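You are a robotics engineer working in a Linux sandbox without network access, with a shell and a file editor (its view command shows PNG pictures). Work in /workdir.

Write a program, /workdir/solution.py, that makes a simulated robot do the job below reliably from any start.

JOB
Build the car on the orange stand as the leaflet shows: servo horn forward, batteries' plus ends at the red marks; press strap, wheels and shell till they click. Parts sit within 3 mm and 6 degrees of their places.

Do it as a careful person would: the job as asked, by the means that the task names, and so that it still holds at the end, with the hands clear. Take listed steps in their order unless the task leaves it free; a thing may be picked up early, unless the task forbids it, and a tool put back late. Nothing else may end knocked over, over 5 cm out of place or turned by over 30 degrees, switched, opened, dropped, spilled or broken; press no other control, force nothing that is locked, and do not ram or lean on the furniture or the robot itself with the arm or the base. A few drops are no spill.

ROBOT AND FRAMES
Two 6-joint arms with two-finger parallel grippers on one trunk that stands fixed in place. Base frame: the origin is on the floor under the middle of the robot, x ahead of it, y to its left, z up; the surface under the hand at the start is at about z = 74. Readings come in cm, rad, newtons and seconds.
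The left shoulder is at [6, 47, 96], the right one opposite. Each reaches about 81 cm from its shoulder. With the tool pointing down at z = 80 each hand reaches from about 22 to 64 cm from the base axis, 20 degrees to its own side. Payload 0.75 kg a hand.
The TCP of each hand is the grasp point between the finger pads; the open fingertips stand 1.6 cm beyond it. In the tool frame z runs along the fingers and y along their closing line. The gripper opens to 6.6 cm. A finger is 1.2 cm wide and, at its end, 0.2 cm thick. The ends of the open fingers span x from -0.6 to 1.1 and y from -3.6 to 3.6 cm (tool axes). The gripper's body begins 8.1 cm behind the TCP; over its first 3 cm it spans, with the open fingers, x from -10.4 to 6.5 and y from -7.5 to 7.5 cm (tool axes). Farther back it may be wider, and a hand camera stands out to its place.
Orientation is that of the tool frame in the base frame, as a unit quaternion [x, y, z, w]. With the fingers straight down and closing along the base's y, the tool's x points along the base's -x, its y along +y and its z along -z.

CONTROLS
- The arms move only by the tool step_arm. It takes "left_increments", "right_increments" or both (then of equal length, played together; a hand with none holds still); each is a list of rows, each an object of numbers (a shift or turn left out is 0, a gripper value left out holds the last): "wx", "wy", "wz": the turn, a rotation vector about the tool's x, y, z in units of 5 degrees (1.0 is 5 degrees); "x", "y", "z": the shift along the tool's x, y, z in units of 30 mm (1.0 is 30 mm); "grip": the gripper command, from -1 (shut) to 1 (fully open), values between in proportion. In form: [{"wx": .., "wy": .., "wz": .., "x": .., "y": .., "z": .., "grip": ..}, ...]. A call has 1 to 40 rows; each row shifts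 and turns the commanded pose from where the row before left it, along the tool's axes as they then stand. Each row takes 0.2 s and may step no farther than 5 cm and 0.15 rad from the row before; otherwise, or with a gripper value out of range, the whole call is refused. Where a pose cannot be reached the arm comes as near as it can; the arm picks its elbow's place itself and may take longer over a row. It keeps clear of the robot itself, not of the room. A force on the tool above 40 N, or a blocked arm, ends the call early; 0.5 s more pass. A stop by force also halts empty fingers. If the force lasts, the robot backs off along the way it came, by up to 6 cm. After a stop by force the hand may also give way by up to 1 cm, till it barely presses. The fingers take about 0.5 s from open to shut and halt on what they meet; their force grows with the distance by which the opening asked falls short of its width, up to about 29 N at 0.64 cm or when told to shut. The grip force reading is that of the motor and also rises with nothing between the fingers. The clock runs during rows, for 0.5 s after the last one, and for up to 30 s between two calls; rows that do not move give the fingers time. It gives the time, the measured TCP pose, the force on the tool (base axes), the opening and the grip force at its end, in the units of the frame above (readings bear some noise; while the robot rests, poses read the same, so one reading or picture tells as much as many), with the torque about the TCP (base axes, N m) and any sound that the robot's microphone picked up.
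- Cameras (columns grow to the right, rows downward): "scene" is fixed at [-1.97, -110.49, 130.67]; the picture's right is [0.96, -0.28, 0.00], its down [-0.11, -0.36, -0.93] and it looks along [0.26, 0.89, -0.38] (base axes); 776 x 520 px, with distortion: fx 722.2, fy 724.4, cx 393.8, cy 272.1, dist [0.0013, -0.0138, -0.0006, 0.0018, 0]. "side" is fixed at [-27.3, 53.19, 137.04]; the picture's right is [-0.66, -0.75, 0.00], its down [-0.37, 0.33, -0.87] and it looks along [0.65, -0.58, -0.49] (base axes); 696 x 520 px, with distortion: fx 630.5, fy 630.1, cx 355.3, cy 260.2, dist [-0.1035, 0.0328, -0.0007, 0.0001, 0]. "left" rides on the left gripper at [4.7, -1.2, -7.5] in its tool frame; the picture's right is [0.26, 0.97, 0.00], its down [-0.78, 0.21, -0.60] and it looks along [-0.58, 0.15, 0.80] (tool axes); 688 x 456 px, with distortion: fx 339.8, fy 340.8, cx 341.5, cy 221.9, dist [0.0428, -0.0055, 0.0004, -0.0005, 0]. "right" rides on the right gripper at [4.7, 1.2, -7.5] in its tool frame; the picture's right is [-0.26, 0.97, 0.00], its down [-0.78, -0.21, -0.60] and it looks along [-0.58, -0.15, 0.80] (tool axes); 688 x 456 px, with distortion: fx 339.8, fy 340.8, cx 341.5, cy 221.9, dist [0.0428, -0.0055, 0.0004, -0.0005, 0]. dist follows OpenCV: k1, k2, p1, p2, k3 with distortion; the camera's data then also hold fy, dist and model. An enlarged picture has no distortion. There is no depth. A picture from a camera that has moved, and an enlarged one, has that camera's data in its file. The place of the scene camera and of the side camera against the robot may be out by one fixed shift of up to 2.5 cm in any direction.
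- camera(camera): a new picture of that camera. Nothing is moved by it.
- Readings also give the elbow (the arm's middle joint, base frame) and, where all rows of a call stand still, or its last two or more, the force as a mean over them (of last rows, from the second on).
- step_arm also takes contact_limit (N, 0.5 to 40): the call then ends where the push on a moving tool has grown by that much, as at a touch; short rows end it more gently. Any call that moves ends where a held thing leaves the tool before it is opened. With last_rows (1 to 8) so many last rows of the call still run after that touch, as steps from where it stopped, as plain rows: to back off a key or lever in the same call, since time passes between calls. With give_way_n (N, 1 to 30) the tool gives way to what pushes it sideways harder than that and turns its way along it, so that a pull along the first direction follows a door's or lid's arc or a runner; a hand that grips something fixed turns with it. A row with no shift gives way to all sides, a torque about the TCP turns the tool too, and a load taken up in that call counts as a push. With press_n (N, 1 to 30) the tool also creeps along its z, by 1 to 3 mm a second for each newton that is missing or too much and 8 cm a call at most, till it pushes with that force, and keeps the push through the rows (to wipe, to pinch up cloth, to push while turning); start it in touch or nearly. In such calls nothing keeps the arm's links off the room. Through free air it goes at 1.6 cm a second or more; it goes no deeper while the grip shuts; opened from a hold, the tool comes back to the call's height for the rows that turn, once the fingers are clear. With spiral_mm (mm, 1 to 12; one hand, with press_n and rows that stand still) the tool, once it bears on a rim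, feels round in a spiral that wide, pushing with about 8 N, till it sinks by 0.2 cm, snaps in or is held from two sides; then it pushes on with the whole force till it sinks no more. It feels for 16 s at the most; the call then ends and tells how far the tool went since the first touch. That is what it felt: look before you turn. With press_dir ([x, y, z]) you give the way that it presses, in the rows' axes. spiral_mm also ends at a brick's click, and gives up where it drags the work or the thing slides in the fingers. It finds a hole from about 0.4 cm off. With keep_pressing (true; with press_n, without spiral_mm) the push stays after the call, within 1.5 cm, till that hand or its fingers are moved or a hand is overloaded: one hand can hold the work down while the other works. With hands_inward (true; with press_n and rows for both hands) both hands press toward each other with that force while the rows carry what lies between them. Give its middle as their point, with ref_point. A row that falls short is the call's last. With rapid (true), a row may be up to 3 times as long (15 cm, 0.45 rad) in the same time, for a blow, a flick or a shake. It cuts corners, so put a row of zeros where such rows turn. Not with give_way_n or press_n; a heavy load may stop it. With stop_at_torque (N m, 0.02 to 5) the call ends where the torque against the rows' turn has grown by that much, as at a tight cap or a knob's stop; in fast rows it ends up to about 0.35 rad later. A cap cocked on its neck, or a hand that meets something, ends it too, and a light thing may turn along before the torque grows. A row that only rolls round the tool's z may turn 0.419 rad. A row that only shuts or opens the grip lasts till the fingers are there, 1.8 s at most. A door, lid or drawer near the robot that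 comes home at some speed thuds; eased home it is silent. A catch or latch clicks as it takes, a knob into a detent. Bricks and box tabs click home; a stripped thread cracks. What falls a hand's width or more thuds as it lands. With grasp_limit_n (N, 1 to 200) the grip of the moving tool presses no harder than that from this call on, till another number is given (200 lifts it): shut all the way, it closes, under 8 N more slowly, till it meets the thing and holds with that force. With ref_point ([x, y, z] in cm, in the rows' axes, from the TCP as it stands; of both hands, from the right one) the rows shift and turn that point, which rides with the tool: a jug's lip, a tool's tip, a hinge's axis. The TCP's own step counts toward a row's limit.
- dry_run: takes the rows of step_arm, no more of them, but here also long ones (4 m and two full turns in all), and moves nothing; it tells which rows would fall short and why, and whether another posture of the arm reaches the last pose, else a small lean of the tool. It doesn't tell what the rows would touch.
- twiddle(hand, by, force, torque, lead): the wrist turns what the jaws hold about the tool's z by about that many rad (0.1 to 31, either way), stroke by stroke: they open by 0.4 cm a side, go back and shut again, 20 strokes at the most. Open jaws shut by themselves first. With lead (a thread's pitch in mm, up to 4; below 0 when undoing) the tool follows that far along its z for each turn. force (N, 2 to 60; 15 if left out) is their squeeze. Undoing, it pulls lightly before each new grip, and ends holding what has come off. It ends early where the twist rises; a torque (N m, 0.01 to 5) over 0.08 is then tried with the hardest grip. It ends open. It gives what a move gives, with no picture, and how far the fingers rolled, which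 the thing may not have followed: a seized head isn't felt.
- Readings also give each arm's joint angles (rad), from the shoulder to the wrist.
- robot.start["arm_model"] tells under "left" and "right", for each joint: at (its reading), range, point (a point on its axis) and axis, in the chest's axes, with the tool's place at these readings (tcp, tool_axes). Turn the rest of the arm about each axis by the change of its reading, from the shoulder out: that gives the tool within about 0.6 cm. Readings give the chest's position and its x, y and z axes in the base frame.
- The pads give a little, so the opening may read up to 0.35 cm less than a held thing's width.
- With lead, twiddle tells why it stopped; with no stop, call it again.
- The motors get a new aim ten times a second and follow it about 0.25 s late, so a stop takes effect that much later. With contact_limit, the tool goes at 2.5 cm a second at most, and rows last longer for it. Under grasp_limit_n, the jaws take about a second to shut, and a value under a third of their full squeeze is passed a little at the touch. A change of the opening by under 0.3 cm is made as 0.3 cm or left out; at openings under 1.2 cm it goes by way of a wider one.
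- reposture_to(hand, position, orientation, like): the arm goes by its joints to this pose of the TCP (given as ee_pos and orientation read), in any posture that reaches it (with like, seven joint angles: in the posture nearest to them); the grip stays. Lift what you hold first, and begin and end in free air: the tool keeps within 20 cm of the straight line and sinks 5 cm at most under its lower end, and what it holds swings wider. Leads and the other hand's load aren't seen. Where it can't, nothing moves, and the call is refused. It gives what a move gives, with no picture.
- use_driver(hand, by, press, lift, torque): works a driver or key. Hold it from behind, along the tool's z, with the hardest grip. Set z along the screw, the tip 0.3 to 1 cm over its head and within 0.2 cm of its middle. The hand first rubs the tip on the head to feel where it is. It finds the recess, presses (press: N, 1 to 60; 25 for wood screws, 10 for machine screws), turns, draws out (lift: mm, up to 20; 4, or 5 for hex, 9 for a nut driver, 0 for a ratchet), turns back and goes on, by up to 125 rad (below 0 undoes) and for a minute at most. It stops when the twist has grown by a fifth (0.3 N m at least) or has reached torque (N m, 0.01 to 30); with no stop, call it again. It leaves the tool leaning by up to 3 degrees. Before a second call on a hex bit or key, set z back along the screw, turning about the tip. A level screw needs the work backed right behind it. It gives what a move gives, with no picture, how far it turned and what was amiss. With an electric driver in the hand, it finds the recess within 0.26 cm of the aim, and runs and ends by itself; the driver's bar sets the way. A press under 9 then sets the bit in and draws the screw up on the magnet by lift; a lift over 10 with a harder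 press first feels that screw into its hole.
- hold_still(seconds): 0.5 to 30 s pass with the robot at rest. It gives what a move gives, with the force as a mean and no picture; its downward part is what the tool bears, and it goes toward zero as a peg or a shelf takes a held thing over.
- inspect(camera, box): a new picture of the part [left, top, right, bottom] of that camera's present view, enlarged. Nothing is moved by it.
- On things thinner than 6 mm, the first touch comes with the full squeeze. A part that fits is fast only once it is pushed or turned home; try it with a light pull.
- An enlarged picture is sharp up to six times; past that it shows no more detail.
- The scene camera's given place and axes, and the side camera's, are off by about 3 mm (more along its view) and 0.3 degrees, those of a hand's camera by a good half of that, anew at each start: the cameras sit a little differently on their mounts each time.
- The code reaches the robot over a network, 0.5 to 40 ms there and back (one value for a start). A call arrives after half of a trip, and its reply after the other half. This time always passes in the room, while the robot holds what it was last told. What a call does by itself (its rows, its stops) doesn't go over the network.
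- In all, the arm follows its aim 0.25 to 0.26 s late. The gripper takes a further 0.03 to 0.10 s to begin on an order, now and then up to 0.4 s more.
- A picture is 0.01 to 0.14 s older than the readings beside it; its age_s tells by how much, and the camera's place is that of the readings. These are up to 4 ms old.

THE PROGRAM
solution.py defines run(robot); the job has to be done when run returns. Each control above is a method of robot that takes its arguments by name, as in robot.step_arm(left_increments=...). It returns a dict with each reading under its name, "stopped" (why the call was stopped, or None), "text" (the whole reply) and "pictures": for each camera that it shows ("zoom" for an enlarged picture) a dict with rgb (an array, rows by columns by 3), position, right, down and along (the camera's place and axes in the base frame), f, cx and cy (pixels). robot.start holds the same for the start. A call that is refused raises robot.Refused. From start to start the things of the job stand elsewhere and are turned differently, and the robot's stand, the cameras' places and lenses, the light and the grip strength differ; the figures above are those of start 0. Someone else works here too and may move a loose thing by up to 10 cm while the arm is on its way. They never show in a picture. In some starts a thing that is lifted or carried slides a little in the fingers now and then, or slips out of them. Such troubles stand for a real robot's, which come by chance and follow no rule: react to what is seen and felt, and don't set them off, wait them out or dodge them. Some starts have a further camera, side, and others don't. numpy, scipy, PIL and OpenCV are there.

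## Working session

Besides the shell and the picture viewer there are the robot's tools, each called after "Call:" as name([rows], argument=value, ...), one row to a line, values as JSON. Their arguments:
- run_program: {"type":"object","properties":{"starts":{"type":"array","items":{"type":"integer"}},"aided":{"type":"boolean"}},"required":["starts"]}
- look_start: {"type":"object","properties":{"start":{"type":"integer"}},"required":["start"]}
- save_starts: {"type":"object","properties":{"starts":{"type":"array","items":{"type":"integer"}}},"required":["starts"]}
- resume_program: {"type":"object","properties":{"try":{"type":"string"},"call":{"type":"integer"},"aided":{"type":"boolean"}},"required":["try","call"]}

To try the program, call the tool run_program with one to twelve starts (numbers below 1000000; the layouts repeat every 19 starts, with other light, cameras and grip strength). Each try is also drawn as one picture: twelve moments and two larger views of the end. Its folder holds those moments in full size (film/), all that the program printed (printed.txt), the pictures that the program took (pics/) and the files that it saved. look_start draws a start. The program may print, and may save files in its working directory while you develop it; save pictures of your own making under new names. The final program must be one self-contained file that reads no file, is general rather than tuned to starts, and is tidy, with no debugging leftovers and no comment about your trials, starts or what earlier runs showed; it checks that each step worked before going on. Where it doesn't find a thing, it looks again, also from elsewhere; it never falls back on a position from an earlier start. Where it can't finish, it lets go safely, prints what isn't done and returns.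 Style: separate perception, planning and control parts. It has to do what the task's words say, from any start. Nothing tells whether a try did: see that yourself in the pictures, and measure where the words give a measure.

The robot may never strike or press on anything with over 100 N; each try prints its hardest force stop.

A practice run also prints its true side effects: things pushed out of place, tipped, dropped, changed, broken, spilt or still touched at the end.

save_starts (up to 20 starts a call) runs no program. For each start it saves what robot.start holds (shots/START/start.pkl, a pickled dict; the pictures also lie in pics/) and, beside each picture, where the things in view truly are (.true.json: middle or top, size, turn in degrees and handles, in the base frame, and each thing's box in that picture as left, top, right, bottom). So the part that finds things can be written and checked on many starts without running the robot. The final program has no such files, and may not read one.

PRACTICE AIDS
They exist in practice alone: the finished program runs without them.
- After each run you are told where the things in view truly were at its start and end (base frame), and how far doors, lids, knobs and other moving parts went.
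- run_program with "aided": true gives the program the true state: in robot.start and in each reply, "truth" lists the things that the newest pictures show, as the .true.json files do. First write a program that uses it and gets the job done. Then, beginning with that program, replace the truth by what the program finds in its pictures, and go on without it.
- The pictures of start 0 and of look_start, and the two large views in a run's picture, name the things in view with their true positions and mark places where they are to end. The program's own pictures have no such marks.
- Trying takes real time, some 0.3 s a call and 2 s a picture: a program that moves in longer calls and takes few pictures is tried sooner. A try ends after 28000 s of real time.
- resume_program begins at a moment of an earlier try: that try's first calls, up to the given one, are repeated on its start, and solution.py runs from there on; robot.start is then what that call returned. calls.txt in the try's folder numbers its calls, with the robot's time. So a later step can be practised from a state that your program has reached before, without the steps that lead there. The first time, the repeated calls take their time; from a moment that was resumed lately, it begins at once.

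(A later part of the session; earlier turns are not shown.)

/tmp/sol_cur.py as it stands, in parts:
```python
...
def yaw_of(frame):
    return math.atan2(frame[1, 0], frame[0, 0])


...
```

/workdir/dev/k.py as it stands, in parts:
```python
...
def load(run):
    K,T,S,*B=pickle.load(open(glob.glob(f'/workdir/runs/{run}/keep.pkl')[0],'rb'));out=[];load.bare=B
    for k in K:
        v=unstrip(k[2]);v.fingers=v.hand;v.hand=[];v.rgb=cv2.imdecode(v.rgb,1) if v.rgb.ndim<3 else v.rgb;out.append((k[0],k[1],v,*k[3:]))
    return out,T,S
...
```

```bash
cd /workdir; cat src/50_arm.py; cat dev/x1.py dev/x3.py dev/k.py dev/dl.py dev/sm.py
```

```text
# ======================================================================================
# Control: one arm
# ======================================================================================

STILL = {"x": 0.0}


def grip_row(width):
    return {"grip": float(np.clip(2 * width / FULL_OPENING - 1, -1, 1))}


class Setback(Exception):
    """Something did not go as planned; the step can be tried again."""


class Interrupted(Setback):
    """A move ended early."""


class Friction:
    """Each joint rests within a band round its aim; the band's middle and width are learnt as it moves."""
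    PRIOR = DEG * np.array([[0, 0, 0.13, 0], [0, 1.7, 0.5, 0.85], [0, 0.35, 0.15, 0.22],
                            [0, 0, 0.12, 0], [0, 0, 0.12, 0], [0, 0, 0.12, 0]])
    SPREADS = DEG * np.array([[0.02, 0.01, 0.1, 0.01], [0.3, 0.6, 0.2, 0.4], [0.15, 0.25, 0.1, 0.15],
                              [0.05, 0.1, 0.1, 0.05], [0.05, 0.1, 0.1, 0.05], [0.02, 0.01, 0.1, 0.01]])

    def __init__(self, linkage):
        self.linkage = linkage
        self.values = self.PRIOR.copy()
        self.covariances = np.array([np.diag(s ** 2) for s in self.SPREADS])

    def terms(self, joints, drive):
        loads = self.linkage.loads(joints)
        return np.c_[np.ones(6), loads, -drive, -drive * np.abs(loads)]

    def aim(self, joints, drive):
        """The aim that leaves the joints here when they move with this sign (0 holds them)."""
        return joints - (self.terms(joints, drive) * self.values).sum(1)

    def learn(self, joints, aim, moved):
        drive = np.sign(moved)
        surprise = self.aim(joints, drive) - aim
        for joint, terms in enumerate(self.terms(joints, drive)):
            if abs(moved[joint]) > 0.3 * DEG and abs(surprise[joint]) < 1.5 * DEG:
                spread = self.covariances[joint] @ terms
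                gain = spread / (terms @ spread + (0.2 * DEG) ** 2)
                self.values[joint] += gain * surprise[joint]
                self.covariances[joint] += np.diag(0.001 * self.SPREADS[joint] ** 2) - np.outer(gain, spread)


class Arm:
    LEAST_SLIP = DEG * np.array([0, 0.35, 0.35, 0.6, 0.7, 0.5])
    STIFFNESS = np.array([180, 270, 250, 55, 70, 30])

    def __init__(self, robot, side):
        start = robot.start
        self.robot, self.side = robot, side
        self.sign = 1 if side == "left" else -1
        chest = pose(start["chest position"], Rotation.from_matrix(np.transpose(start["chest axes"])).as_matrix())
        self.linkage = Linkage(start["arm_model"][side], chest)
        self.friction = Friction(self.linkage)
        self.heard = ""
        self.read(start)
        self.aim = self.reading
        seat = inverse(self.reading) @ View(start["pictures"][side]).stated
        self.calibration = Calibration(self.linkage, seat, inverse(FINGERTIPS) @ seat)

    def read(self, reply):
        self.reply = reply
        self.reading = pose(reply[self.side + "_ee_pos"], Rotation.from_quat(reply[self.side + "_orientation"]).as_matrix())
        self.joints = self.linkage.joints(self.reading)
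        self.opening = reply[self.side + "_grip_width"]

    @property
    def tool(self):
        return self.calibration.tool(self.joints)

    @property
    def clicked(self):
        return "snap" in self.heard or "click" in self.heard

    def rows_to(self, aim, pace=3.0):
        """Rows that take the commanded pose to this aim, at `pace` cm a row at most. They are rounded as the robot
        rounds them, so that the commanded pose stays known."""
        start, rows = self.aim, []
        step = difference(self.linkage.tool(aim), start)
        count = max(1, math.ceil(max(np.linalg.norm(step[:3]) / pace, np.linalg.norm(step[3:]) / min(0.14, 0.1 * pace))))
        for k in range(count):
            local = inverse(self.aim) @ nudged(start, step * (k + 1) / count)
            shift, twist = local[:3, 3].round(2), turn_vector(local[:3, :3]).round(4)
            rows.append(dict(zip(("x", "y", "z", "wx", "wy", "wz"), np.r_[shift / 3, twist / (5 * DEG)].tolist())))
            self.aim = self.aim @ pose(shift, turn(twist))
        return rows

    def play(self, rows):
        for first in range(0, len(rows), 40):
            self.read(self.robot.step_arm(**{self.side + "_increments": rows[first:first + 40]}))
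            self.heard += str(self.reply.get("heard", ""))
            TRACE.append((self.side, rows[first:first + 40], {}, {k: v for k, v in self.reply.items() if k not in ("pictures", "truth")}, self.aim, self.tool))  #D
            if self.reply["stopped"]:
                self.aim = self.reading
                raise Interrupted(self.reply["stopped"])

    def follow(self, path, pace=2.5, opening=None):
        """Moves through a list of postures, leading each joint by its friction, and rests at the last."""
        rows, last = [], self.joints
        for joints in path:
            moved, last = joints - last, joints
            aim = self.friction.aim(joints, np.clip(moved / (0.1 * DEG), -1, 1))
            rows += self.rows_to(aim, pace)
        if rows:
            if opening is not None:
                rows[0].update(grip_row(opening))
            self.play(rows + [STILL] * 3 + self.rows_to(self.friction.aim(last, np.zeros(6))))
            self.friction.learn(self.joints, aim, moved)

    def hold(self):
        self.play(self.rows_to(self.friction.aim(self.joints, np.zeros(6))))

    def sync(self):
        """Sets the aim outright, which is needed wherever the robot may have changed it."""
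        self.aim = self.linkage.tool(self.friction.aim(self.joints, np.zeros(6)))
        self.read(self.robot.reposture_to(hand=self.side, position=self.aim[:3, 3].tolist(),
                                          orientation=Rotation.from_matrix(self.aim[:3, :3]).as_quat().tolist()))

    def stroke(self, goal, pace=0.22):
        """A short straight move. Joints slip in jerks, so those with little to do stay stuck and the rest make up for them."""
        joints = self.calibration.joints(goal)
        if joints is None:
            raise Setback("the hand cannot reach")
        weights = np.r_[[1 / 0.02] * 3, [1 / (0.6 * DEG)] * 3]
        motion = self.calibration.motion(joints) * weights[:, None]
        stuck = np.abs(joints - self.joints) < self.LEAST_SLIP
        left_out = motion[:, stuck] @ (joints - self.joints)[stuck]
        joints[stuck] = self.joints[stuck]
        joints[~stuck] += np.linalg.lstsq(motion[:, ~stuck], left_out, rcond=None)[0]
        drive = np.clip((joints - self.joints) / (0.03 * DEG), -1, 1)
        self.play(self.rows_to(self.friction.aim(self.joints, drive)) + self.rows_to(self.friction.aim(joints, drive), pace) + [STILL] * 2)
        return difference(goal, self.tool)[:3]

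    def push(self, force):
        """Bears on what the tool touches with this force, by aiming each joint beyond it."""
        levers = self.calibration.motion(self.joints)[:3].T
        drive = np.clip(1.3 * levers @ unit(force) / np.maximum(np.linalg.norm(levers, axis=1), 3), -1, 1) ** 3
        aim = self.friction.aim(self.joints, drive) + levers @ force / 100 / self.STIFFNESS
        self.play(self.rows_to(aim, 1.0) + [STILL] * 3)

    def slide(self, goal, opening=None):
        path = straight(self, self.tool, goal)
        if path is None:
            raise Setback("the hand cannot reach")
        self.follow(path, 1.0, opening)

    def set_opening(self, width):
        self.play([grip_row(width)])

    def holds(self, grip):
        return -0.45 < self.opening - grip.width < 0.3

    def look(self, *spots):
        """The hand camera's picture, then an enlarged one of each set of world points."""
        joints = self.joints
        views = [View(self.robot.camera(camera=self.side)["pictures"][self.side], self.calibration.camera(joints))]
        seen = camera_from_grid(views[0], views[0].frame)
        if seen is not None:
            expected = self.calibration.expected(joints, seen)
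            seen[:2, 3] = expected + wrap(seen[:2, 3] - expected, GRID)
            self.calibration.learn(joints, seen)
            views[0].frame = seen
        views[0].mat = mat_colour(views[0])
        views[0].hand = [(Shape(finger_solids(self.opening), -0.08), views[0].frame @ inverse(self.calibration.mount))]
        return views + [self.zoom(views[0], points) for points in spots]

    def zoom(self, wide, points):
        view = View(self.robot.inspect(camera=self.side, box=wide.box_round(points))["pictures"]["zoom"], wide.frame)
        view.mat, view.hand = wide.mat, wide.hand
        return view


class Approach:
    """Strokes towards a tool pose from the side `back`. Each allows for how far the free ones before it missed."""

    def __init__(self, arm, goal, back):
        self.arm, self.goal, self.back = arm, goal, back
        self.misses = []

    @property
    def error(self):
        return difference(self.arm.tool, self.goal)[:3]

    @property
    def gap(self):
        return self.error @ self.back

    def stroke(self, start, end, aside=0.0):
        """Strokes between two distances from the goal, and returns how far it missed its aim."""
        offset = aside + sum(self.misses) / (len(self.misses) + 0.5)
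        self.arm.stroke(shifted(self.goal, start * self.back + offset), 1.0)
        return self.arm.stroke(shifted(self.goal, end * self.back + offset))

    def rehearse(self, end):
        miss = self.stroke(end + 1.1, end)
        if np.abs(miss).max() < 0.5:
            self.misses.append(miss)

    def settle(self, tolerance, tries=8):
        """Goes all the way, again and again until it rests within the tolerance (in the tool's axes). False if it never does."""
        blocked = 0
        for _ in range(tries):
            self.rehearse(0.0)
            blocked = blocked + 1 if self.gap > 0.4 else 0
            if blocked > 1:
                break
            if self.within(tolerance):
                self.arm.hold()
                if self.within(tolerance):
                    return True
        self.arm.hold()
        return False

    def within(self, tolerance):
        note("    settle", self.error @ self.goal[:3, :3])  #D
        return (np.abs(self.error @ self.goal[:3, :3]) < tolerance).all()


from xb import *
import traceback,ld,zlib
def dump(scene):
    pickle.dump((list(KEEP),TRACE,scene.stand,scene.bare),open('keep.pkl','wb'))
    open('log.txt','w').write('\n'.join(LOG)+'\n')
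WALL=[1300]
def run(robot):
    t=time.time();box=[]
    init=ld.Builder.__init__
    def wrapped(self,r): init(self,r);box.append(self)
    ld.Builder.__init__=wrapped
    class Spy:
        def __getattr__(self,name):
            f=getattr(real,name)
            if name!='camera': return f
            def g(**kw):
                r=f(**kw);LAST['truth']=r.get('truth');return r
            return g
    real,robot=robot,Spy()
    import signal
    def alarm(*a): raise TimeoutError('wall clock')
    try: signal.signal(signal.SIGALRM,alarm);signal.alarm(WALL[0])
    except ValueError: note('no alarm')
    try: ld.run(robot)
    except Exception: note(traceback.format_exc());print(traceback.format_exc()[-300:])
    signal.alarm(0);dump(box[0].scene)
    print('time',round(time.time()-t),'sim',box[0].hands.active.reply['t'],'moves',sum(l.startswith('##') for l in LOG),'setbacks',sum(l.startswith('!!') for l in LOG),'MB',__import__('resource').getrusage(0).ru_maxrss//1024)
"""dev harness: forced drops"""
from xb import *
import traceback,ld,x1
CFG=dict(kinds=None,only=None,seed=0,modes=('late','hover'),limit=8,times=1)
class Done(Exception): pass
def truth(robot,name,S):
    out={}
    for cam in ('scene','side','left','right'):
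        try: r=robot.camera(camera=cam)
        except Exception: continue
        for t in r.get('truth') or []:
            if name in t['name'].split()[-1]: out[tuple(t['centre'])]=(*(np.array(t['centre'])-S).round(1).tolist(),t.get('tilt'),t.get('yaw'))
    return list(out.values())
PER={}
def run(robot):
    for n in PER:
        if pickle.load(open(f'/workdir/shots/{n}/start.pkl','rb'))['left_ee_pos']==robot.start['left_ee_pos']: CFG.update(PER[n]);note('@@ cfg',n,PER[n])
    rng=np.random.default_rng(int(abs(robot.start['left_ee_pos'][0]*100))+CFG['seed']);drops={};box=[]
    travel=ld.Hands.travel;play=ld.Arm.play;advance=ld.Builder.advance;undone=ld.Scene.undone;rehearse=ld.Approach.rehearse;state={};skipped=set()
    def S():
        s=state['b'].scene.stand[:3,3];return np.array([round((s[0]-38.7)/5)*5+38.7,round(s[1]/5)*5,74])
    def und(self): return [s for s in undone(self) if s not in skipped and (CFG['only'] is None or s.kind.name in CFG['only'])]
    def adv(self,step):
        state['step']=step;state['b']=self;state[step]=state.get(step,0)+1
        if state[step]>CFG['limit']*CFG['times'] and self.move is None:
            note('@@ SKIP',step.title,truth(robot,step.kind.name,S()));skipped.add(step)
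            for p in list(self.scene.loose(step.kind)):
                if not p.propped or p.frame[2,3]>76 or abs(p.frame[1,3]-S()[1])<9: p.step=step;self.scene.fixtures.append((p.kind.shape,p.frame));break
            else:
                p=Part(step.kind,self.scene.stand@step.seat);p.step=step;self.scene.parts.append(p)
            return
        advance(self,step)
    def due():
        step=state.get('step');mv=state['b'].move if step else None
        if mv is None or mv.step is None or drops.get(step,0)>=CFG['times'] or (CFG['kinds'] and step.kind.name not in CFG['kinds']): return None
        if state.get('move') is not mv: state['move']=mv;state['mode']=rng.choice(CFG['modes'])
        return state['mode']
    def trav(self,arm,goal,load=None,opening=None):
        state['arm']=load is not None and due() in ('late','carry')
        try: travel(self,arm,goal,load,opening)
        finally: state['arm']=False
    def reh(self,end):
        state['arm']=due()=='hover'
        try: rehearse(self,end)
        finally: state['arm']=False
    def pl(self,rows):
        if state.get('arm') and len(rows)>5:
            state['arm']=False;step=state['step'];drops[step]=drops.get(step,0)+1
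            k=int(rng.integers(max(1,len(rows)-8) if state['mode']=='late' else 1,len(rows)-3));rows=[dict(r) for r in rows[:k+3]];w=self.opening
            rows[k].update(grip_row(w+0.9));play(self,rows+[STILL]*3);self.sync();play(self,[grip_row(0)])
            note('@@ drop',step.title,state['mode'],'tool',(inverse(state['b'].scene.stand)@self.tool)[:3,3],truth(robot,step.kind.name,S()),'t',round(time.time()-t0))
            raise Interrupted('forced drop')
        play(self,rows)
    t0=time.time()
    ld.Hands.travel=trav;ld.Arm.play=pl;ld.Builder.advance=adv;ld.Scene.undone=und;ld.Approach.rehearse=reh;ld.Scout.LOOKS=8
    x1.run(robot)
from calib import *
from xb import unstrip
SH=dict(motor=MOTOR,strap=STRAP,servo=SERVO,battery=BATTERY,wheel=WHEEL,shell=SHELL)
def load(run):
    K,T,S,*B=pickle.load(open(glob.glob(f'/workdir/runs/{run}/keep.pkl')[0],'rb'));out=[];load.bare=B
    for k in K:
        v=unstrip(k[2]);v.fingers=v.hand;v.hand=[];v.rgb=cv2.imdecode(v.rgb,1) if v.rgb.ndim<3 else v.rgb;out.append((k[0],k[1],v,*k[3:]))
    return out,T,S
if __name__=='__main__':
    K,T,S=load(sys.argv[1]);sel=eval('K['+sys.argv[2]+']') if ':' in sys.argv[2] else [k for k in K if k[0] in sys.argv[2] and (len(sys.argv)<4 or k[1] in sys.argv[3])]
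    ims=[]
    for k in sel:
        im=draw(k[2],[(SH[k[1]],k[3])],gain=1.3);cv2.putText(im,f'{[id(x) for x in K].index(id(k))} {k[0]} {k[1]}',(5,25),0,0.9,(0,255,255),2);ims.append(im)
    c=2 if len(ims)<=4 else 3 if len(ims)<=9 else 4
    tile(ims,c,sc={2:.9,3:.7,4:.55}[c])
import sys,glob,re
for d in sorted(glob.glob(f'/workdir/runs/{sys.argv[1]}_start*'),key=lambda d:int(d.split('start')[1])):
    if len(sys.argv)>2 and d.split('start')[1] not in sys.argv[2:]: continue
    print('==',d.split('/')[-1]);last=None;n=0
    for l in open(d+'/log.txt'):
        l=l.rstrip()
        if l.startswith('@@'): o=l[:230]
        elif l.startswith('##'):
            w=l.split();i=w.index('from');o='   '+w[i-2][0].upper()+('!' if w[i-1]=='True' else '~')+' '+re.sub(r' call.*','',' '.join(w[i+1:]))
        elif l.startswith('!!'):
            if 'forced' in l: continue
            o='     '+l[:70]
        elif l.startswith('   askew'): o='     '+re.sub(r'\[\(.*','',l)[:90]
        elif 'Traceback' in l or 'Error' in l: o=l
        else: continue
        k=re.sub(r'[-\d. ]','',o)
        if k==last: n+=1;continue
        if n: print('        (x%d more)'%n)
        n=0;last=k;print(o)
import sys,glob,re
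for d in sorted(glob.glob(f'/workdir/runs/{sys.argv[1]}_start*'),key=lambda d:int(d.split('start')[1])):
    try: L=open(d+'/log.txt').read().split('\n')
    except Exception: print(d,'no log');continue
    out=[];
    for l in L:
        if l.startswith('##'):
            w=l.split();i=w.index('from');out.append(' '+(w[1][:3] if w[2] not in('strap','servo','shell') else w[2][:3])+w[i-2][0].upper()+('' if w[i-1]=='True' else '~'))
        elif l.startswith('!!'): out.append('['+re.sub(r'^!! \w+ (the )?','',l)[:22]+' @'+l.split()[-1]+']')
        elif l.startswith('    peck'): out.append('p')
        elif l.startswith('    laid'): out.append('l')
        elif l.startswith('  hold'): out.append('h')
        elif l.startswith('  grasp'): out.append('g')
        elif l.startswith('    pull'): out.append('u')
        elif l.startswith('    stop'): out.append('S')
        elif 'Traceback' in l: out.append(' CRASH')
    print(d.split('start')[1],''.join(out).replace('gh',':'))
```

```bash
cd /workdir; cat src/20_camera.py src/25_fit.py; cat dev/xb.py dev/ld.py dev/build.py dev/ed.py; ls runs | tail -20
```

```text
# ======================================================================================
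# Perception: pictures and the mat's grid
# ======================================================================================

class View:
    """A picture with its lens; `frame` is the camera's pose (x right, y down, z ahead)."""

    def __init__(self, picture, frame=None):
        self.rgb = picture["rgb"]
        self.height, self.width = self.rgb.shape[:2]
        self.f = picture["f"]
        self.lens = np.array([[self.f, 0, picture["cx"]],
                              [0, picture.get("fy", self.f), picture["cy"]], [0, 0, 1]])
        self.distortion = np.array(picture.get("dist", np.zeros(5)), float)
        axes = np.array([picture["right"], picture["down"], picture["along"]]).T
        self.stated = pose(picture["position"], Rotation.from_matrix(axes).as_matrix())
        self.frame = self.stated if frame is None else frame
        self.mat, self.hand = MAT_COLOUR, []
        self.maps = {}

    def reframe(self, change):
        self.frame, self.hand = change @ self.frame, [(shape, change @ frame) for shape, frame in self.hand]

    def rays(self, pixels):
        """Directions in the camera's frame, with z = 1."""
        pixels = np.asarray(pixels, float).reshape(-1, 1, 2)
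        flat = cv2.undistortPoints(pixels, self.lens, self.distortion).reshape(-1, 2) if len(pixels) else pixels[:, 0]
        return np.c_[flat, np.ones(len(flat))]

    def pixels(self, local):
        """Where points of the camera's frame show in the picture."""
        depth = np.maximum(local[..., 2], 0.05)
        x, y = np.clip(local[..., 0] / depth, -4, 4), np.clip(local[..., 1] / depth, -4, 4)
        k1, k2, p1, p2, _ = self.distortion
        r2 = np.minimum(x * x + y * y, 2.0)
        radial = 1 + k1 * r2 + k2 * r2 * r2
        u = x * radial + 2 * p1 * x * y + p2 * (r2 + 2 * x * x)
        v = y * radial + p1 * (r2 + 2 * y * y) + 2 * p2 * x * y
        return np.stack([u * self.lens[0, 0] + self.lens[0, 2], v * self.lens[1, 1] + self.lens[1, 2]], -1)

    def project(self, points):
        return self.pixels(carry(inverse(self.frame), points))

    def on_plane(self, pixels, height):
        """World points at the given height that show at these pixels."""
        directions = self.rays(pixels) @ self.frame[:3, :3].T
        origin = self.frame[:3, 3]
        return origin + directions * ((height - origin[2]) / np.minimum(directions[:, 2:], -1e-3))

    def box_round(self, points):
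        """A box of the picture's shape round these points, a sixth of the picture or more."""
        pixels, size = self.project(points), np.array([self.width, self.height])
        low, high = np.clip(pixels.min(0), 0, size), np.clip(pixels.max(0), 0, size)
        half = size * np.clip(((high - low + 12) / size).max(), 1 / 6, 0.9) / 2
        middle = np.clip((low + high) / 2, half, size - half)
        return [int(v) for v in np.r_[middle - half, middle + half]]

    def inside(self, pixels, border=0):
        u, v = pixels[..., 0], pixels[..., 1]
        return (u >= border) & (v >= border) & (u <= self.width - 1 - border) & (v <= self.height - 1 - border)


def line_points(view):
    """Sub-pixel points on the mat's pale lines, and the lines' directions there."""
    image = view.rgb.astype(np.float32)
    red, green, blue = cv2.split(cv2.GaussianBlur(image, (0, 0), 2.0))
    on_mat = (blue > 1.04 * red) & (green > 1.03 * red) & (blue < 2.2 * red) & (green > 45)
    on_mat = cv2.erode(on_mat.astype(np.uint8), np.ones((3, 3), np.uint8)) > 0
    grey = cv2.GaussianBlur(0.6 * image[..., 0] + 0.4 * image[..., 1], (0, 0), 1.3)
    gy, gx = np.gradient(grey)
    gxy, gxx = np.gradient(gx)
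    gyy = np.gradient(gy, axis=0)
    mean, spread = (gxx + gyy) / 2, np.hypot((gxx - gyy) / 2, gxy)
    across, along = mean - spread, mean + spread
    ridge = on_mat & (-across > 0.004 * grey) & (np.abs(along) < -0.4 * across)
    ridge[:4] = ridge[-4:] = ridge[:, :4] = ridge[:, -4:] = False
    rows, columns = np.nonzero(ridge)
    angle = 0.5 * np.arctan2(-2 * gxy[ridge], gyy[ridge] - gxx[ridge])
    normal = np.c_[np.cos(angle), np.sin(angle)]
    offset = normal * (-(gx[ridge] * normal[:, 0] + gy[ridge] * normal[:, 1]) / across[ridge])[:, None]
    centred = (np.abs(offset) <= 0.55).all(1)
    points, normal = (np.c_[columns, rows] + offset)[centred], normal[centred]
    flanks = [sample(grey, points + side * 5 * normal) for side in (-1, 1)]
    even = np.abs(flanks[0] - flanks[1]) < 0.1 * flanks[0]
    return points[even], np.c_[-normal[:, 1], normal[:, 0]][even]


def sample(image, pixels):
    """Bilinear values of an image at an array of pixels of any shape."""
    flat = np.asarray(pixels, np.float32).reshape(-1, 2)
    if not len(flat):
        return np.zeros(np.shape(pixels)[:-1] + image.shape[2:], np.float32)
    padded = np.resize(flat, (-(-len(flat) // 256), 256, 2))
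    values = cv2.remap(image, padded, None, cv2.INTER_LINEAR, borderMode=cv2.BORDER_REPLICATE)
    return values.reshape(-1, *image.shape[2:])[:len(flat)].reshape(np.shape(pixels)[:-1] + image.shape[2:])


def line_pieces(view, points, rays):
    """Straight runs of line points: the normal of each one's plane through the camera, and its size."""
    marks = np.zeros((view.height, view.width), np.uint8)
    cells = np.round(points).astype(int)
    marks[cells[:, 1], cells[:, 0]] = 1
    labels = cv2.connectedComponents(marks)[1][cells[:, 1], cells[:, 0]]
    normals, sizes = [], []
    for label in np.nonzero(np.bincount(labels) >= 8)[0]:
        members = unit(rays[labels == label])
        values, vectors = np.linalg.eigh(members.T @ members)
        if math.sqrt(max(values[0], 0) / len(members)) * view.f < 0.5:
            normals.append(vectors[:, 0])
            sizes.append(len(members))
    return np.reshape(normals, (-1, 3)), np.array(sizes, float)


def square_to_grid(normals, sizes, rotation):
    """Turns the camera until the straight runs lie along the world's x and y."""
    for reach in (0.16, 0.12, 0.08, 0.05, 0.03, 0.02, 0.02):
        world = normals @ rotation.T
        axes = np.eye(3)[(np.abs(world[:, 1]) < np.abs(world[:, 0])).astype(int)]
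        residuals, jacobian = (world * axes).sum(1), np.cross(world, axes)
        weights = tukey(residuals, reach) * np.minimum(sizes, 40) ** 2
        step = np.linalg.solve(jacobian.T @ (jacobian * weights[:, None]) + 5 * np.eye(3),
                               jacobian.T @ (weights * residuals))
        rotation = turn(-step) @ rotation
    return rotation


def snap_to_grid(view, rays, planes, frame):
    """The camera pose nearest to `frame` that puts the line points on the grid, with its quality."""
    rotation, position = frame[:3, :3], frame[:3, 3].copy()
    world = planes @ rotation.T
    axis = (np.abs(world[:, 0]) < np.abs(world[:, 1])).astype(int)
    directions = unit(rays) @ rotation.T
    usable = (np.abs(world[:, :2]).min(1) < 0.1) & (directions[:, 2] < -0.25)
    if min(np.count_nonzero(usable & (axis == a)) for a in (0, 1)) < 25:
        return frame, 0, np.inf
    rays, axis, directions = rays[usable], axis[usable], directions[usable]
    index = np.arange(len(rays))
    heights = (position[2] - TABLE_Z) + np.arange(-1.5, 1.5, 0.03)
    slopes = directions[index, axis] / -directions[:, 2]
    phases = np.exp(2j * np.pi * heights[:, None] * slopes / GRID) * directions[:, 2] ** 2
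    sums = np.array([phases[:, axis == a].sum(1) for a in (0, 1)])
    best = np.abs(sums).sum(0).argmax()
    position[2] = TABLE_Z + heights[best]
    position[:2] += wrap(-np.angle(sums[:, best]) * GRID / (2 * np.pi) - position[:2], GRID)
    frame = pose(position, rotation)
    for reach in (9, 6, 4, 2.5, 1.5, 1, 1):
        directions = rays @ frame[:3, :3].T
        depth = (frame[2, 3] - TABLE_Z) / np.maximum(-directions[:, 2], 1e-3)
        spans = directions * depth[:, None]
        gradient = np.eye(3)[axis]
        gradient[:, 2] = directions[index, axis] / np.maximum(-directions[:, 2], 1e-3)
        scale = view.f / depth / np.linalg.norm((gradient @ frame[:3, :3])[:, :2], axis=1)
        residuals = wrap((frame[:3, 3] + spans)[index, axis], GRID) * scale
        jacobian = np.c_[gradient, np.cross(spans, gradient)] * scale[:, None]
        weights = tukey(residuals, np.minimum(reach, 0.3 * GRID * scale)) * (GRID * scale > 6)
        information = jacobian.T @ (jacobian * weights[:, None]) + 1e-3 * np.eye(6)
        frame = nudged(frame, -np.linalg.solve(information, jacobian.T @ (weights * residuals)))
    doubt = 1.5 * math.sqrt(np.trace(np.linalg.inv(information)[:3, :3]))
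    return frame, int(np.count_nonzero(weights > 0.4)), doubt


def camera_from_grid(view, guess):
    """The camera's true pose as the grid shows it, or None where too little of it is seen."""
    points, tangents = line_points(view)
    if len(points) < 120:
        return None
    rays = view.rays(points)
    planes = unit(np.cross(rays, view.rays(points + tangents)))
    normals, sizes = line_pieces(view, points, rays)
    starts = [guess]
    if len(sizes) > 5:
        starts.append(pose(guess[:3, 3], square_to_grid(normals, sizes, guess[:3, :3])))
    frame, count, doubt = max((snap_to_grid(view, rays, planes, start) for start in starts), key=lambda r: r[1])
    view.grid_quality = count, len(points), doubt  #D
    if count < max(150, 0.3 * len(points)) or doubt > 0.06:
        return None
    frame[:2, 3] = guess[:2, 3] + wrap(frame[:2, 3] - guess[:2, 3], GRID)
    return frame


# ======================================================================================
# Perception: fitting a shape's edges to pictures
# ======================================================================================

def paint_map(view, paint):
    """A picture that is high where the given paint is; for plain paints, the log brightness."""
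    if paint not in view.maps:
        red, green, blue = cv2.split(cv2.GaussianBlur(view.rgb.astype(np.float32), (0, 0), 0.8))
        if paint == "red":
            result = 2.5 * (red - green) / (red + green + 30)
        elif paint == "orange":
            result = 2.0 * (red - blue) / (red + blue + 30)
        elif paint == "yellow":
            result = 2.0 * (0.5 * (red + green) - blue) / (0.5 * (red + green) + blue + 30)
        elif paint == "blue":
            result = 2.5 * (blue - 0.5 * (red + green)) / (blue + 0.5 * (red + green) + 30)
        elif paint in ("white", "paper"):
            result = np.log(np.minimum(red, blue) + 12)
        elif paint in ("black", "rack"):
            result = -np.log(np.maximum(red, blue) + 12)
        else:
            result = np.log(0.4 * red + 0.4 * green + 0.2 * blue + 12)
        view.maps[paint] = result
    return view.maps[paint]


class Outline:
    """Points on the edges that a shape shows to a view, each with the picture's edges near it."""

    def __init__(self, view, shape, frame, obstacles, reach, spacing):
        eye = carry(inverse(frame), view.frame[:3, 3])
        starts, ends, first, second = shape.edges.transpose(1, 0, 2)
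        sight = unit(eye - (starts + ends) / 2)
        facing = np.array([(first * sight).sum(1), (second * sight).sum(1)])
        rim = (facing.max(0) > 0) & (facing.min(0) <= 0)
        crease = (facing.min(0) > 0.1) & ((first * second).sum(1) < 0.75)
        lengths = np.linalg.norm(view.project(carry(frame, starts)) - view.project(carry(frame, ends)), axis=1)
        counts = np.diff(np.floor(np.r_[0, np.cumsum(np.minimum(lengths, 1500) * (rim | crease))] / spacing)).astype(int)
        edge = np.repeat(np.arange(len(counts)), counts)
        share = (np.arange(len(edge)) - np.repeat(np.cumsum(counts) - counts, counts) + 0.5) / counts[edge]
        points = starts[edge] + (ends - starts)[edge] * share[:, None]
        seen = view.inside(view.project(carry(frame, points)), reach + 2)
        seen[seen] = ~shape.hides(eye, points[seen])
        seen[seen] = ~hidden(view, carry(frame, points[seen]), obstacles)
        edge, self.points, self.view = edge[seen], points[seen], view
        self.pixels = view.project(carry(frame, self.points))
        tangents = unit(view.project(carry(frame, self.points + 0.01 * unit(ends - starts)[edge])) - self.pixels)
        self.normals = np.c_[-tangents[:, 1], tangents[:, 0]]
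        outward = view.project(carry(frame, self.points + 0.01 * (first + second)[edge])) - self.pixels
        self.normals *= np.where((self.normals * outward).sum(1) < 0, -1, 1)[:, None]
        self.paints = np.where(rim[edge] & ~np.isin(shape.edge_paints[edge], ("brass", "tyre")), shape.edge_paints[edge], "grey")
        self.search(tangents, reach)

    def search(self, tangents, reach):
        """Finds the steps in each point's profile; a painted rim has to step down outwards."""
        steps = np.arange(-reach - 2, reach + 3)
        spots = (self.pixels[:, None, None] + steps[:, None, None] * self.normals[:, None, None]
                 + np.array([-2, 0, 2])[:, None] * tangents[:, None, None])
        slopes = np.zeros((len(spots), len(steps) - 2))
        for paint in set(self.paints):
            chosen = self.paints == paint
            profiles = sample(paint_map(self.view, paint), spots[chosen]).mean(2)
            drop = profiles[:, :-2] - profiles[:, 2:]
            slopes[chosen] = np.abs(drop) if paint == "grey" else np.maximum(drop, 0)
        before, here, after = slopes[:, :-2], slopes[:, 1:-1], slopes[:, 2:]
        peak = (here > before) & (here >= after) & (here > 0.035)
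        self.offsets = steps[2:-2] + np.where(peak, (before - after) / np.minimum(2 * (before + after - 2 * here), -1e-9), 0)
        self.strengths = np.where(peak, here / (here + 0.15), 0) * np.where(self.paints == "grey", 0.6, 1)[:, None]

    def match(self, frame, width):
        """For each point the miss to its best edge in pixels, and the weight of that match."""
        moved = ((self.view.project(carry(frame, self.points)) - self.pixels) * self.normals).sum(1)
        misses = moved[:, None] - self.offsets
        weights = self.strengths * np.exp(-0.5 * (misses / width) ** 2)
        best = np.arange(len(misses)), weights.argmax(1)
        return misses[best], weights[best]

    def jacobian(self, frame):
        camera = self.view.frame
        world = carry(frame, self.points)
        local = carry(inverse(camera), world)
        gradient = np.c_[self.normals, -(self.normals * local[:, :2]).sum(1) / local[:, 2]]
        gradient = (gradient * (self.view.f / local[:, 2:])) @ camera[:3, :3].T
        return np.c_[gradient, np.cross(world - frame[:3, 3], gradient)]


def stiffness(shifts, turns, axes=None):
    """Information matrix of a pose that is known within these spreads along and about the axes."""
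    basis = np.kron(np.eye(2), np.eye(3) if axes is None else axes)
    return basis @ np.diag(1 / np.r_[np.broadcast_to(shifts, 3), np.broadcast_to(turns, 3)] ** 2) @ basis.T


def fit_shape(views, shape, start, prior, obstacles=(), reach=0.25, anchor=None, spacing=6):
    """Refines a shape's pose. Returns it with the share of its outline that lies on edges, and with how crisply
    it does, where short sides count almost as much as long ones."""
    frame, anchor = start, start if anchor is None else anchor
    while True:
        scales = [v.f / np.linalg.norm(v.frame[:3, 3] - frame[:3, 3]) for v in views]
        reaches = [int(np.clip(reach * scale, 3, 40)) for scale in scales]
        outlines = [Outline(v, shape, frame, obstacles, r, spacing) for v, r in zip(views, reaches)]
        if sum(len(o.points) for o in outlines) < 12:
            return frame, 0.0, 0.0
        for share in (0.6, 0.45, 0.35, 0.28):
            information, pull = prior.copy(), prior @ difference(frame, anchor)
            for outline, pixels in zip(outlines, reaches):
                misses, weights = outline.match(frame, pixels * share)
                jacobian = outline.jacobian(frame)
                weights = weights / (2 * pixels * share) ** 2
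                information += jacobian.T @ (jacobian * weights[:, None])
                pull += jacobian.T @ (weights * misses)
            frame = nudged(frame, -np.linalg.solve(information, pull))
        if max(reaches) <= 5:
            break
        reach *= 0.55
    weights = np.concatenate([o.match(frame, 1.2 + 0.008 * scale)[1] for o, scale in zip(outlines, scales)])
    rarity = np.concatenate([np.exp(6 * (o.normals @ o.normals.T - 1)).sum(1) ** -0.8 for o in outlines])
    return frame, np.minimum(weights / 0.25, 1).mean(), np.average(np.minimum(weights / 0.5, 1), weights=rarity)


from ld import *
import time
def down(x,y,z,yaw=0,lean=0): return pose((x,y,z),about_z(yaw*DEG)@about_y(math.pi-lean*DEG))
def move(A,T,step=0.08):
    goal=A.calibration.joints(T)
    q0=A.joints;n=int(np.ceil(np.abs(goal-q0).max()/step))
    aim,m=A.follow([q0+(goal-q0)*(i+1)/n for i in range(n)])
    A.friction.learn(A.joints,aim,m);A.hold()
def viewpose(A,target,R,dist,v=150,u=344):
    M=A.calibration.mount
    return pose(np.array(target)-R@(M[:3,3]+M[:3,:3]@unit([(u-341.5)/340,(v-222)/340,1])*dist),R)
def strip(v):
    v.maps={};return v.__dict__
def unstrip(d):
    v=View.__new__(View);v.__dict__.update(d);return v
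import glob,pickle,sys
_src=''.join(open(f).read() for f in sorted(glob.glob('/workdir/src/*.py')))
open('/tmp/sol_cur.py','w').write(_src)
exec(compile(_src,'/tmp/sol_cur.py','exec'))
np.set_printoptions(suppress=True,linewidth=220,precision=2)
import glob,re,sys
src=''.join(open(f).read() for f in sorted(glob.glob('/workdir/src/*.py')))
lines=[l for l in src.split('\n') if not l.rstrip().endswith('#D')]
out='\n'.join(lines).replace('except Interrupted as stop:','except Interrupted:')
out=re.sub(r'\n{4,}','\n\n\n',out)
out=re.sub(r'\n+(# =+\n# .*\n# =+\n)',r'\n\n\n\1',out)
out=out.rstrip('\n')+'\n'
compile(out,'solution.py','exec')
assert 'note(' not in out and 'KEEP' not in out and 'TRACE' not in out and 'LAST[' not in out
open(sys.argv[1] if len(sys.argv)>1 else '/workdir/solution.py','w').write(out)
print(len(out.split('\n')),'lines, longest',max(map(len,out.split('\n'))))
def sub(path, old, new):
    path='/workdir/src/'+path
    s=open(path).read()
    assert s.count(old)==1, (path, s.count(old), old)
    open(path,'w').write(s.replace(old,new))
def cut(path, start, end, new):
    path='/workdir/src/'+path
    s=open(path).read()
    assert s.count(start)==1, (path, s.count(start), start)
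    a=s.index(start);b=s.index(end,a+1) if end else len(s)
    open(path,'w').write(s[:a]+new+s[b:])
029_start3
030_start114
030_start116
030_start117
030_start120
031_start116
032_start126
032_start127
032_start128
032_start129
033_start130
033_start132
034_start0
034_start1
034_start3
034_start8
035_start4
035_start5
035_start6
035_start8
```

```bash
cd /workdir; python dev/dl.py 035 5 | cut -c1-260; grep -n "askew\|@@\|##\|hold\|seated\|see " runs/035_start5/log.txt | cut -c1-260 | head -90
```

```text
== 035_start5
@@ cfg 5 {'only': ['battery']}
   R! [ 50.07 -42.2 74.92] to [ 44.09 -17.06 80.28] cost 0.40
@@ drop battery in bay 1 late tool [-1.84 -2.11  4.13] [(4.8, -14.6, 0.9, 90, 90.0), (4.8, -18.8, 0.9, 90, 90.0), (4.8, -23.0, 0.9, 90, 90.0), (-0.8, -2.1, 6.1, 100, -77.0)] t 87
        askew battery [ 44.35 -17.07  80.19] yaw 178 up 0.98  0.94 0.54 1.00 
   R! [ 44.35 -17.07 80.19] to [ 44.09 -17.06 80.28] cost 0.79
        (x1 more)
@@ drop battery in bay 3 late tool [-1.08  0.76  3.95] [(10.0, -7.0, 0.5, 90, 0.0), (4.8, -18.8, 0.9, 90, 90.0), (4.8, -23.0, 0.9, 90, 90.0), (-0.9, -2.0, 5.8, 90, -90.0)] t 151
        askew battery [ 55.16 -22.11  74.55] yaw -90 up 0.98  0.87 0.63 1.00 
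        askew flat [ 55.2  -22.11  74.52] yaw -91 up 1.00  0.74 0.64 1.00 False
   R! [ 50.05 -33.8 74.92] to [ 44.06 -14.34 80.27] cost 0.65
        (x1 more)
@@ drop battery in bay 2 late tool [ 0.07 -0.87  4.05] [(10.0, -7.0, 0.5, 90, 0.0), (-0.9, 0.7, 5.8, 90, -90.0), (-0.7, -0.7, 6.1, 80, -88.0), (-0.9, -2.0, 5.8, 90, -90.0)] t 216
        askew battery [ 44.46 -15.67  80.34] yaw 0 up 0.97  0.86 0.31 1.00 
   R! [ 44.46 -15.67 80.34] to [ 44.47 -15.69 80.28] cost 0.80
        (x1 more)
@@ drop battery in bay 4 hover tool [-0.37  2.03  1.92] [(-0.9, 2.0, 5.8, 90, 90.0), (-0.9, 0.7, 5.8, 90, -90.0), (-1.0, -0.7, 5.8, 90, -90.0), (-0.9, -2.0, 5.8, 90, -90.0)] t 275
        askew battery [ 44.24 -12.97  79.92] yaw 0 up 0.98  0.92 0.73 0.98 
1:@@ cfg 5 {'only': ['battery']}
11:   see strap [57.32  9.84 74.63] yaw -152 up 1.00  0.98 0.73 1.00
12:   see servo [46.54 -2.97 74.85] yaw 21 up 1.00  0.87 0.73 1.00
13:   see motor [49.41  4.1  74.77] yaw -122 up 1.00  0.56 0.29 1.00
14:   see motor [ 38.77 -16.34  75.3 ] yaw -12 up 1.00  0.00 0.29 0.00
16:   see motor [ 40.1  -15.36  75.53] yaw -28 up 0.71  0.21 0.03 0.18
17:   see motor [ 48.89 -13.75  75.53] yaw -56 up 0.71  0.25 0.13 0.46
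18:   see motor [ 42.53 -17.38  75.3 ] yaw 156 up 1.00  0.00 1.00 0.00
19:   see motor [ 40.12 -15.61  75.53] yaw -30 up 0.00  0.45 0.07 0.19
22:   see battery [ 50.06 -37.99  74.92] yaw 0 up 1.00  0.88 0.69 1.00
23:   see battery [ 50.05 -33.8   74.92] yaw 0 up 1.00  0.91 0.68 1.00
24:   see battery [ 50.05 -29.6   74.92] yaw 0 up 1.00  0.89 0.69 1.00
26:   see battery [ 50.07 -42.2   74.92] yaw 0 up 1.00  0.90 0.74 1.00
29:   see shell [47.88 23.64 74.  ] yaw 53 up 1.00  0.93 0.56 0.63
30:   see motor [49.45  4.08 74.77] yaw -122 up 1.00  0.56 0.25 1.00
32:   see motor [ 43.72 -13.7   75.53] yaw -81 up 0.71  0.00 0.17 0.01
34:## battery in bay 1 right True from [ 50.07 -42.2   74.92] to [ 44.09 -17.06  80.28] cost 0.40 call 17
35:   see battery [ 50.1  -42.17  74.92] yaw 0 up 1.00  0.94 0.79 1.00
40:@@ drop battery in bay 1 late tool [-1.84 -2.11  4.13] [(4.8, -14.6, 0.9, 90, 90.0), (4.8, -18.8, 0.9, 90, 90.0), (4.8, -23.0, 0.9, 90, 90.0), (-0.8, -2.1, 6.1, 100, -77.0)] t 87
43:   askew battery [ 44.35 -17.07  80.19] yaw 178 up 0.98  0.94 0.54 1.00 [([48.5, -29.6, 74.9], 90, 90.0), ([48.5, -33.8, 74.9], 90, 90.0), ([48.5, -38.0, 74.9], 90, 90.0), ([42.9, -17.1, 80.1], 100, -77.0)]
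44:## battery in bay 1 right True from [ 44.35 -17.07  80.19] to [ 44.09 -17.06  80.28] cost 0.79 call 32
45:   see battery [ 44.28 -17.13  80.18] yaw 178 up 0.98  0.82 0.38 1.00
50:  hold [-0.16 -0.04 -0.22] [ 0.02 -5.22 -0.26] 0.91 0.21 0.98
66:  seated battery in bay 1 [-0.01 -0.04 -0.02] 0.05 0.83 0.61 1.00 [(-17.0, 79.8, 90)]
67:## battery in bay 3 right True from [ 50.05 -29.6   74.92] to [ 44.06 -14.34  80.27] cost 0.56 call 68
68:   see battery [ 50.12 -29.66  74.92] yaw 0 up 1.00  0.93 0.59 1.00
75:@@ drop battery in bay 3 late tool [-1.08  0.76  3.95] [(10.0, -7.0, 0.5, 90, 0.0), (4.8, -18.8, 0.9, 90, 90.0), (4.8, -23.0, 0.9, 90, 90.0), (-0.9, -2.0, 5.8, 90, -90.0)] t 151
78:   see battery [ 55.17 -22.09  74.52] yaw -90 up 1.00  0.77 0.63 1.00
79:   askew battery [ 55.16 -22.11  74.55] yaw -90 up 0.98  0.87 0.63 1.00 [([53.7, -22.0, 74.5], 90, 0.0), ([48.5, -33.8, 74.9], 90, 90.0), ([48.5, -38.0, 74.9], 90, 90.0), ([42.8, -17.0, 79.8], 90, -90.0)]
80:   askew flat [ 55.2  -22.11  74.52] yaw -91 up 1.00  0.74 0.64 1.00 False
81:## battery in bay 3 right True from [ 50.05 -33.8   74.92] to [ 44.06 -14.34  80.27] cost 0.65 call 88
82:   see battery [ 50.07 -33.85  74.92] yaw 0 up 1.00  0.92 0.53 1.00
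87:  hold [ 0.06  0.01 -0.05] [ 0.01 -0.29 -0.38] 0.78 0.29 0.97
102:  seated battery in bay 3 [-0.    0.05  0.02] 0.08 0.92 0.62 1.00 [(-14.3, 79.8, 90), (-17.0, 79.8, 90)]
103:  seated battery in bay 1 [-0.02 -0.02 -0.03] 0.05 0.90 0.52 1.00 [(-14.3, 79.8, 90), (-17.0, 79.8, 90)]
104:## battery in bay 2 right True from [ 50.06 -37.99  74.92] to [ 44.47 -15.69  80.28] cost 1.55 call 123
105:   see battery [ 50.11 -38.03  74.92] yaw 0 up 1.00  0.95 0.64 1.00
110:@@ drop battery in bay 2 late tool [ 0.07 -0.87  4.05] [(10.0, -7.0, 0.5, 90, 0.0), (-0.9, 0.7, 5.8, 90, -90.0), (-0.7, -0.7, 6.1, 80, -88.0), (-0.9, -2.0, 5.8, 90, -90.0)] t 216
113:   askew battery [ 44.46 -15.67  80.34] yaw 0 up 0.97  0.86 0.31 1.00 [([53.7, -22.0, 74.5], 90, 0.0), ([42.8, -14.3, 79.8], 90, -90.0), ([43.0, -15.7, 80.1], 80, -88.0), ([42.8, -17.0, 79.8], 90, -90.0)]
114:## battery in bay 2 right True from [ 44.46 -15.67  80.34] to [ 44.47 -15.69  80.28] cost 0.80 call 138
115:   see battery [ 44.45 -15.68  80.32] yaw 0 up 0.97  0.92 0.26 1.00
120:  hold [-0.01  0.01 -0.11] [0.01 1.81 0.19] 0.75 0.09 0.87
130:  seated battery in bay 2 [-0.01 -0.03 -0.02] 0.07 0.89 0.28 1.00 [(-14.3, 79.8, 90), (-15.7, 79.8, 90), (-17.0, 79.8, 90)]
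131:  seated battery in bay 3 [-0.01  0.06  0.05] 0.13 0.92 0.71 0.99 [(-14.3, 79.8, 90), (-15.7, 79.8, 90), (-17.0, 79.8, 90)]
132:  seated battery in bay 1 [-0.03 -0.04 -0.03] 0.07 0.84 0.53 1.00 [(-14.3, 79.8, 90), (-15.7, 79.8, 90), (-17.0, 79.8, 90)]
133:## battery in bay 4 right True from [ 55.16 -22.11  74.55] to [ 44.46 -12.94  80.28] cost 1.72 call 161
134:   see battery [ 55.22 -22.17  74.52] yaw -90 up 1.00  0.80 0.53 1.00
139:  hold [ 0.08 -0.03 -0.08] [0.04 0.29 0.32] 0.84 0.40 0.83
142:@@ drop battery in bay 4 hover tool [-0.37  2.03  1.92] [(-0.9, 2.0, 5.8, 90, 90.0), (-0.9, 0.7, 5.8, 90, -90.0), (-1.0, -0.7, 5.8, 90, -90.0), (-0.9, -2.0, 5.8, 90, -90.0)] t 275
146:   askew battery [ 44.24 -12.97  79.92] yaw 0 up 0.98  0.92 0.73 0.98 [([42.8, -13.0, 79.8], 90, 90.0), ([42.8, -14.3, 79.8], 90, -90.0), ([42.7, -15.7, 79.8], 90, -90.0), ([42.8, -17.0, 79.8], 90, -90.0)]
```

```bash
cd /workdir/dev; cat > /tmp/a.py <<'E'
from k import *
K,T,S=load('035_start5')
for i,k in enumerate(K): print(i,k[0],k[1],k[3][:3,3].round(2),round(yaw_of(k[3])/DEG))
E
PYTHONPATH=. timeout 100 python /tmp/a.py | tail -42; cat calib.py | head -60
```

```text
from ortho import *
def draw(view,items,obst=(),sc=1,gain=1.0):
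    im=(255*(view.rgb/255.)**(1/gain)).astype(np.uint8)[:,:,::-1].copy()
    im=cv2.resize(im,None,fx=sc,fy=sc,interpolation=cv2.INTER_CUBIC)
    for shape,frame in items:
        o=Outline(view,shape,frame,obst,3,4)
        m,w=o.match(frame,1.8)
        for p,ww in zip(o.pixels,w):
            cv2.circle(im,tuple(np.round(((p+0.5)*sc-0.5)*16).astype(int)),14,(0,255,0) if ww>0.12 else (255,0,255),-1,cv2.LINE_AA,4)
    return im
def tile(ims,cols,out='/workdir/dev/s.png',sc=1.0):
    h,w=ims[0].shape[:2];h=int(h*sc);w=int(w*sc)
    ims=[cv2.resize(i,(w,h),interpolation=cv2.INTER_AREA) for i in ims]
    while len(ims)%cols: ims.append(ims[0]*0)
    cv2.imwrite(out,np.vstack([np.hstack(ims[i:i+cols]) for i in range(0,len(ims),cols)]))
def refine(build,P,views,frame,free_pose=(0,1),reaches=(10,7,5,4,3,3),sig=0.15,obst=lambda v:(),fixed=()):
    """fit the dims P (dict) of build(P) -> Shape, using plane displacement at the outline points"""
    keys=[k for k in P if k not in fixed];P=dict(P);P0=dict(P)
    for reach in reaches:
        sh=build(P);outs=[Outline(v,sh,frame,obst(v),reach,6) for v in views]
        outs=[o for o in outs if len(o.points)>5]
        E=sh.edges
        # edge id and share for every point
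        ids=[]
        for o in outs:
            d=E[:,1]-E[:,0];L2=(d*d).sum(1)
            t=np.clip(((o.points[:,None]-E[:,0])*d).sum(2)/L2,0,1)
            dist=np.linalg.norm(E[:,0]+t[...,None]*d-o.points[:,None],axis=2)
            e=dist.argmin(1);ids.append((e,t[np.arange(len(e)),e]))
        sol=np.concatenate([[i]*len(s.edges) for i,s in enumerate(sh.solids) if s.outlined])
        D=[]
        for k in keys:
            Q=dict(P);Q[k]+=1e-3;s2=build(Q);dE=np.zeros((len(E),2,3))
            for i,(a,b) in enumerate(zip(sh.solids,s2.solids)):
                m=sol==i;pts=E[m][:,:2].reshape(-1,3)
                nn=np.linalg.norm(pts[:,None]-b.corners,axis=2).argmin(1)
                dE[m]=((b.corners[nn]-pts)/1e-3).reshape(-1,2,3)
            D.append(dE)
        D=np.array(D);H=0;g=0;tot=0;n=0
        for o,(e,t) in zip(outs,ids):
            m,w=o.match(frame,reach*0.45);J6=o.jacobian(frame)
            dp=D[:,e,0]*(1-t)[:,None]+D[:,e,1]*t[:,None]
            J=np.c_[((dp@frame[:3,:3].T)*J6[:,:3]).sum(2).T,J6[:,list(free_pose)]]
            H=H+J.T@(J*w[:,None]);g=g+J.T@(w*m);tot+=w.sum();n+=len(w)
        H=H/4;g=g/4
        pr=np.r_[np.ones(len(keys))/sig**2,np.ones(len(free_pose))]
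        dx=-np.linalg.solve(H+np.diag(pr),g+pr*np.r_[[P[k]-P0[k] for k in keys],np.zeros(len(free_pose))])
        for k,d in zip(keys,dx):P[k]+=d
        st=np.zeros(6);st[list(free_pose)]=dx[len(keys):];frame=nudged(frame,st)
    print('score %.3f'%(tot/n),frame[:3,3],'yaw %.2f'%(yaw_of(frame)/DEG),{k:round(float(v),3) for k,v in P.items()})
    return P,frameTraceback (most recent call last):
  File "/tmp/a.py", line 1, in <module>
    from k import *
  File "/workdir/dev/k.py", line 1, in <module>
    from calib import *
  File "/workdir/dev/calib.py", line 1, in <module>
    from ortho import *
  File "/workdir/dev/ortho.py", line 1, in <module>
    from ld import *
  File "/workdir/dev/ld.py", line 4, in <module>
    exec(compile(_src,'/tmp/sol_cur.py','exec'))
    ~~~~^^^^^^^^^^^^^^^^^^^^^^^^^^^^^^^^^^^^^^^^
  File "/tmp/sol_cur.py", line 10, in <module>
    import cv2
ModuleNotFoundError: No module named 'cv2'
```

```bash
cd /workdir/dev; echo $PYTHONPATH; which python; PYTHONPATH=.:$PYTHONPATH timeout 100 python /tmp/a.py | tail -42
```

```text
/bin/python
17 search motor [45.5  5.5 74. ] 0
18 identify shell [47.88 23.64 74.  ] 53
19 identify motor [49.45  4.08 74.77] -122
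20 search motor [ 24.  -17.5  74. ] 0
21 identify motor [ 43.72 -13.7   75.53] -81
22 search motor [68.   5.5 74. ] 0
23 identify battery [ 50.1  -42.17  74.92] 0
24 search motor [ 44.18 -17.1   83.35] 0
25 askew battery [ 44.35 -17.07  80.19] 179
26 askew battery [ 44.35 -17.07  80.19] 179
27 identify battery [ 44.28 -17.13  80.18] 178
28 hold battery [ 44.14 -17.1   81.94] -179
29 seat battery [ 44.25 -17.13  79.73] 180
30 seat battery [ 44.25 -17.13  79.73] 180
31 identify battery [ 50.12 -29.66  74.92] 0
32 search motor [ 44.15 -14.29  83.23] 0
33 identify battery [ 55.17 -22.09  74.52] -90
34 askew battery [ 55.16 -22.11  74.55] -91
35 askew battery [ 55.16 -22.11  74.55] -91
36 identify battery [ 50.07 -33.85  74.92] 0
37 hold battery [ 44.12 -14.35  81.72] -180
38 seat battery [ 44.27 -14.27  79.78] -180
39 seat battery [ 44.27 -14.27  79.78] -180
40 seat battery [ 44.25 -17.09  79.74] 180
41 seat battery [ 44.25 -17.09  79.74] 180
42 identify battery [ 50.11 -38.03  74.92] 0
43 search motor [ 44.64 -15.86  83.18] 0
44 askew battery [ 44.46 -15.67  80.34] 0
45 askew battery [ 44.46 -15.67  80.34] 0
46 identify battery [ 44.45 -15.68  80.32] 1
47 hold battery [ 44.46 -15.64  82.01] 0
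48 seat battery [ 44.25 -15.72  79.75] 0
49 seat battery [ 44.25 -15.72  79.75] 0
50 seat battery [ 44.25 -14.26  79.81] -180
51 seat battery [ 44.25 -14.26  79.81] -180
52 seat battery [ 44.23 -17.11  79.73] -180
53 seat battery [ 44.23 -17.11  79.73] -180
54 identify battery [ 55.22 -22.17  74.52] -91
55 hold battery [ 44.31 -12.99  81.77] 0
56 search motor [ 44.18 -12.98  81.14] 0
57 askew battery [ 44.24 -12.97  79.92] 0
58 askew battery [ 44.24 -12.97  79.92] 0
```

```bash
cd /workdir/dev; timeout 100 python k.py 035_start5 "43:55"
```

```text
(no output)
```

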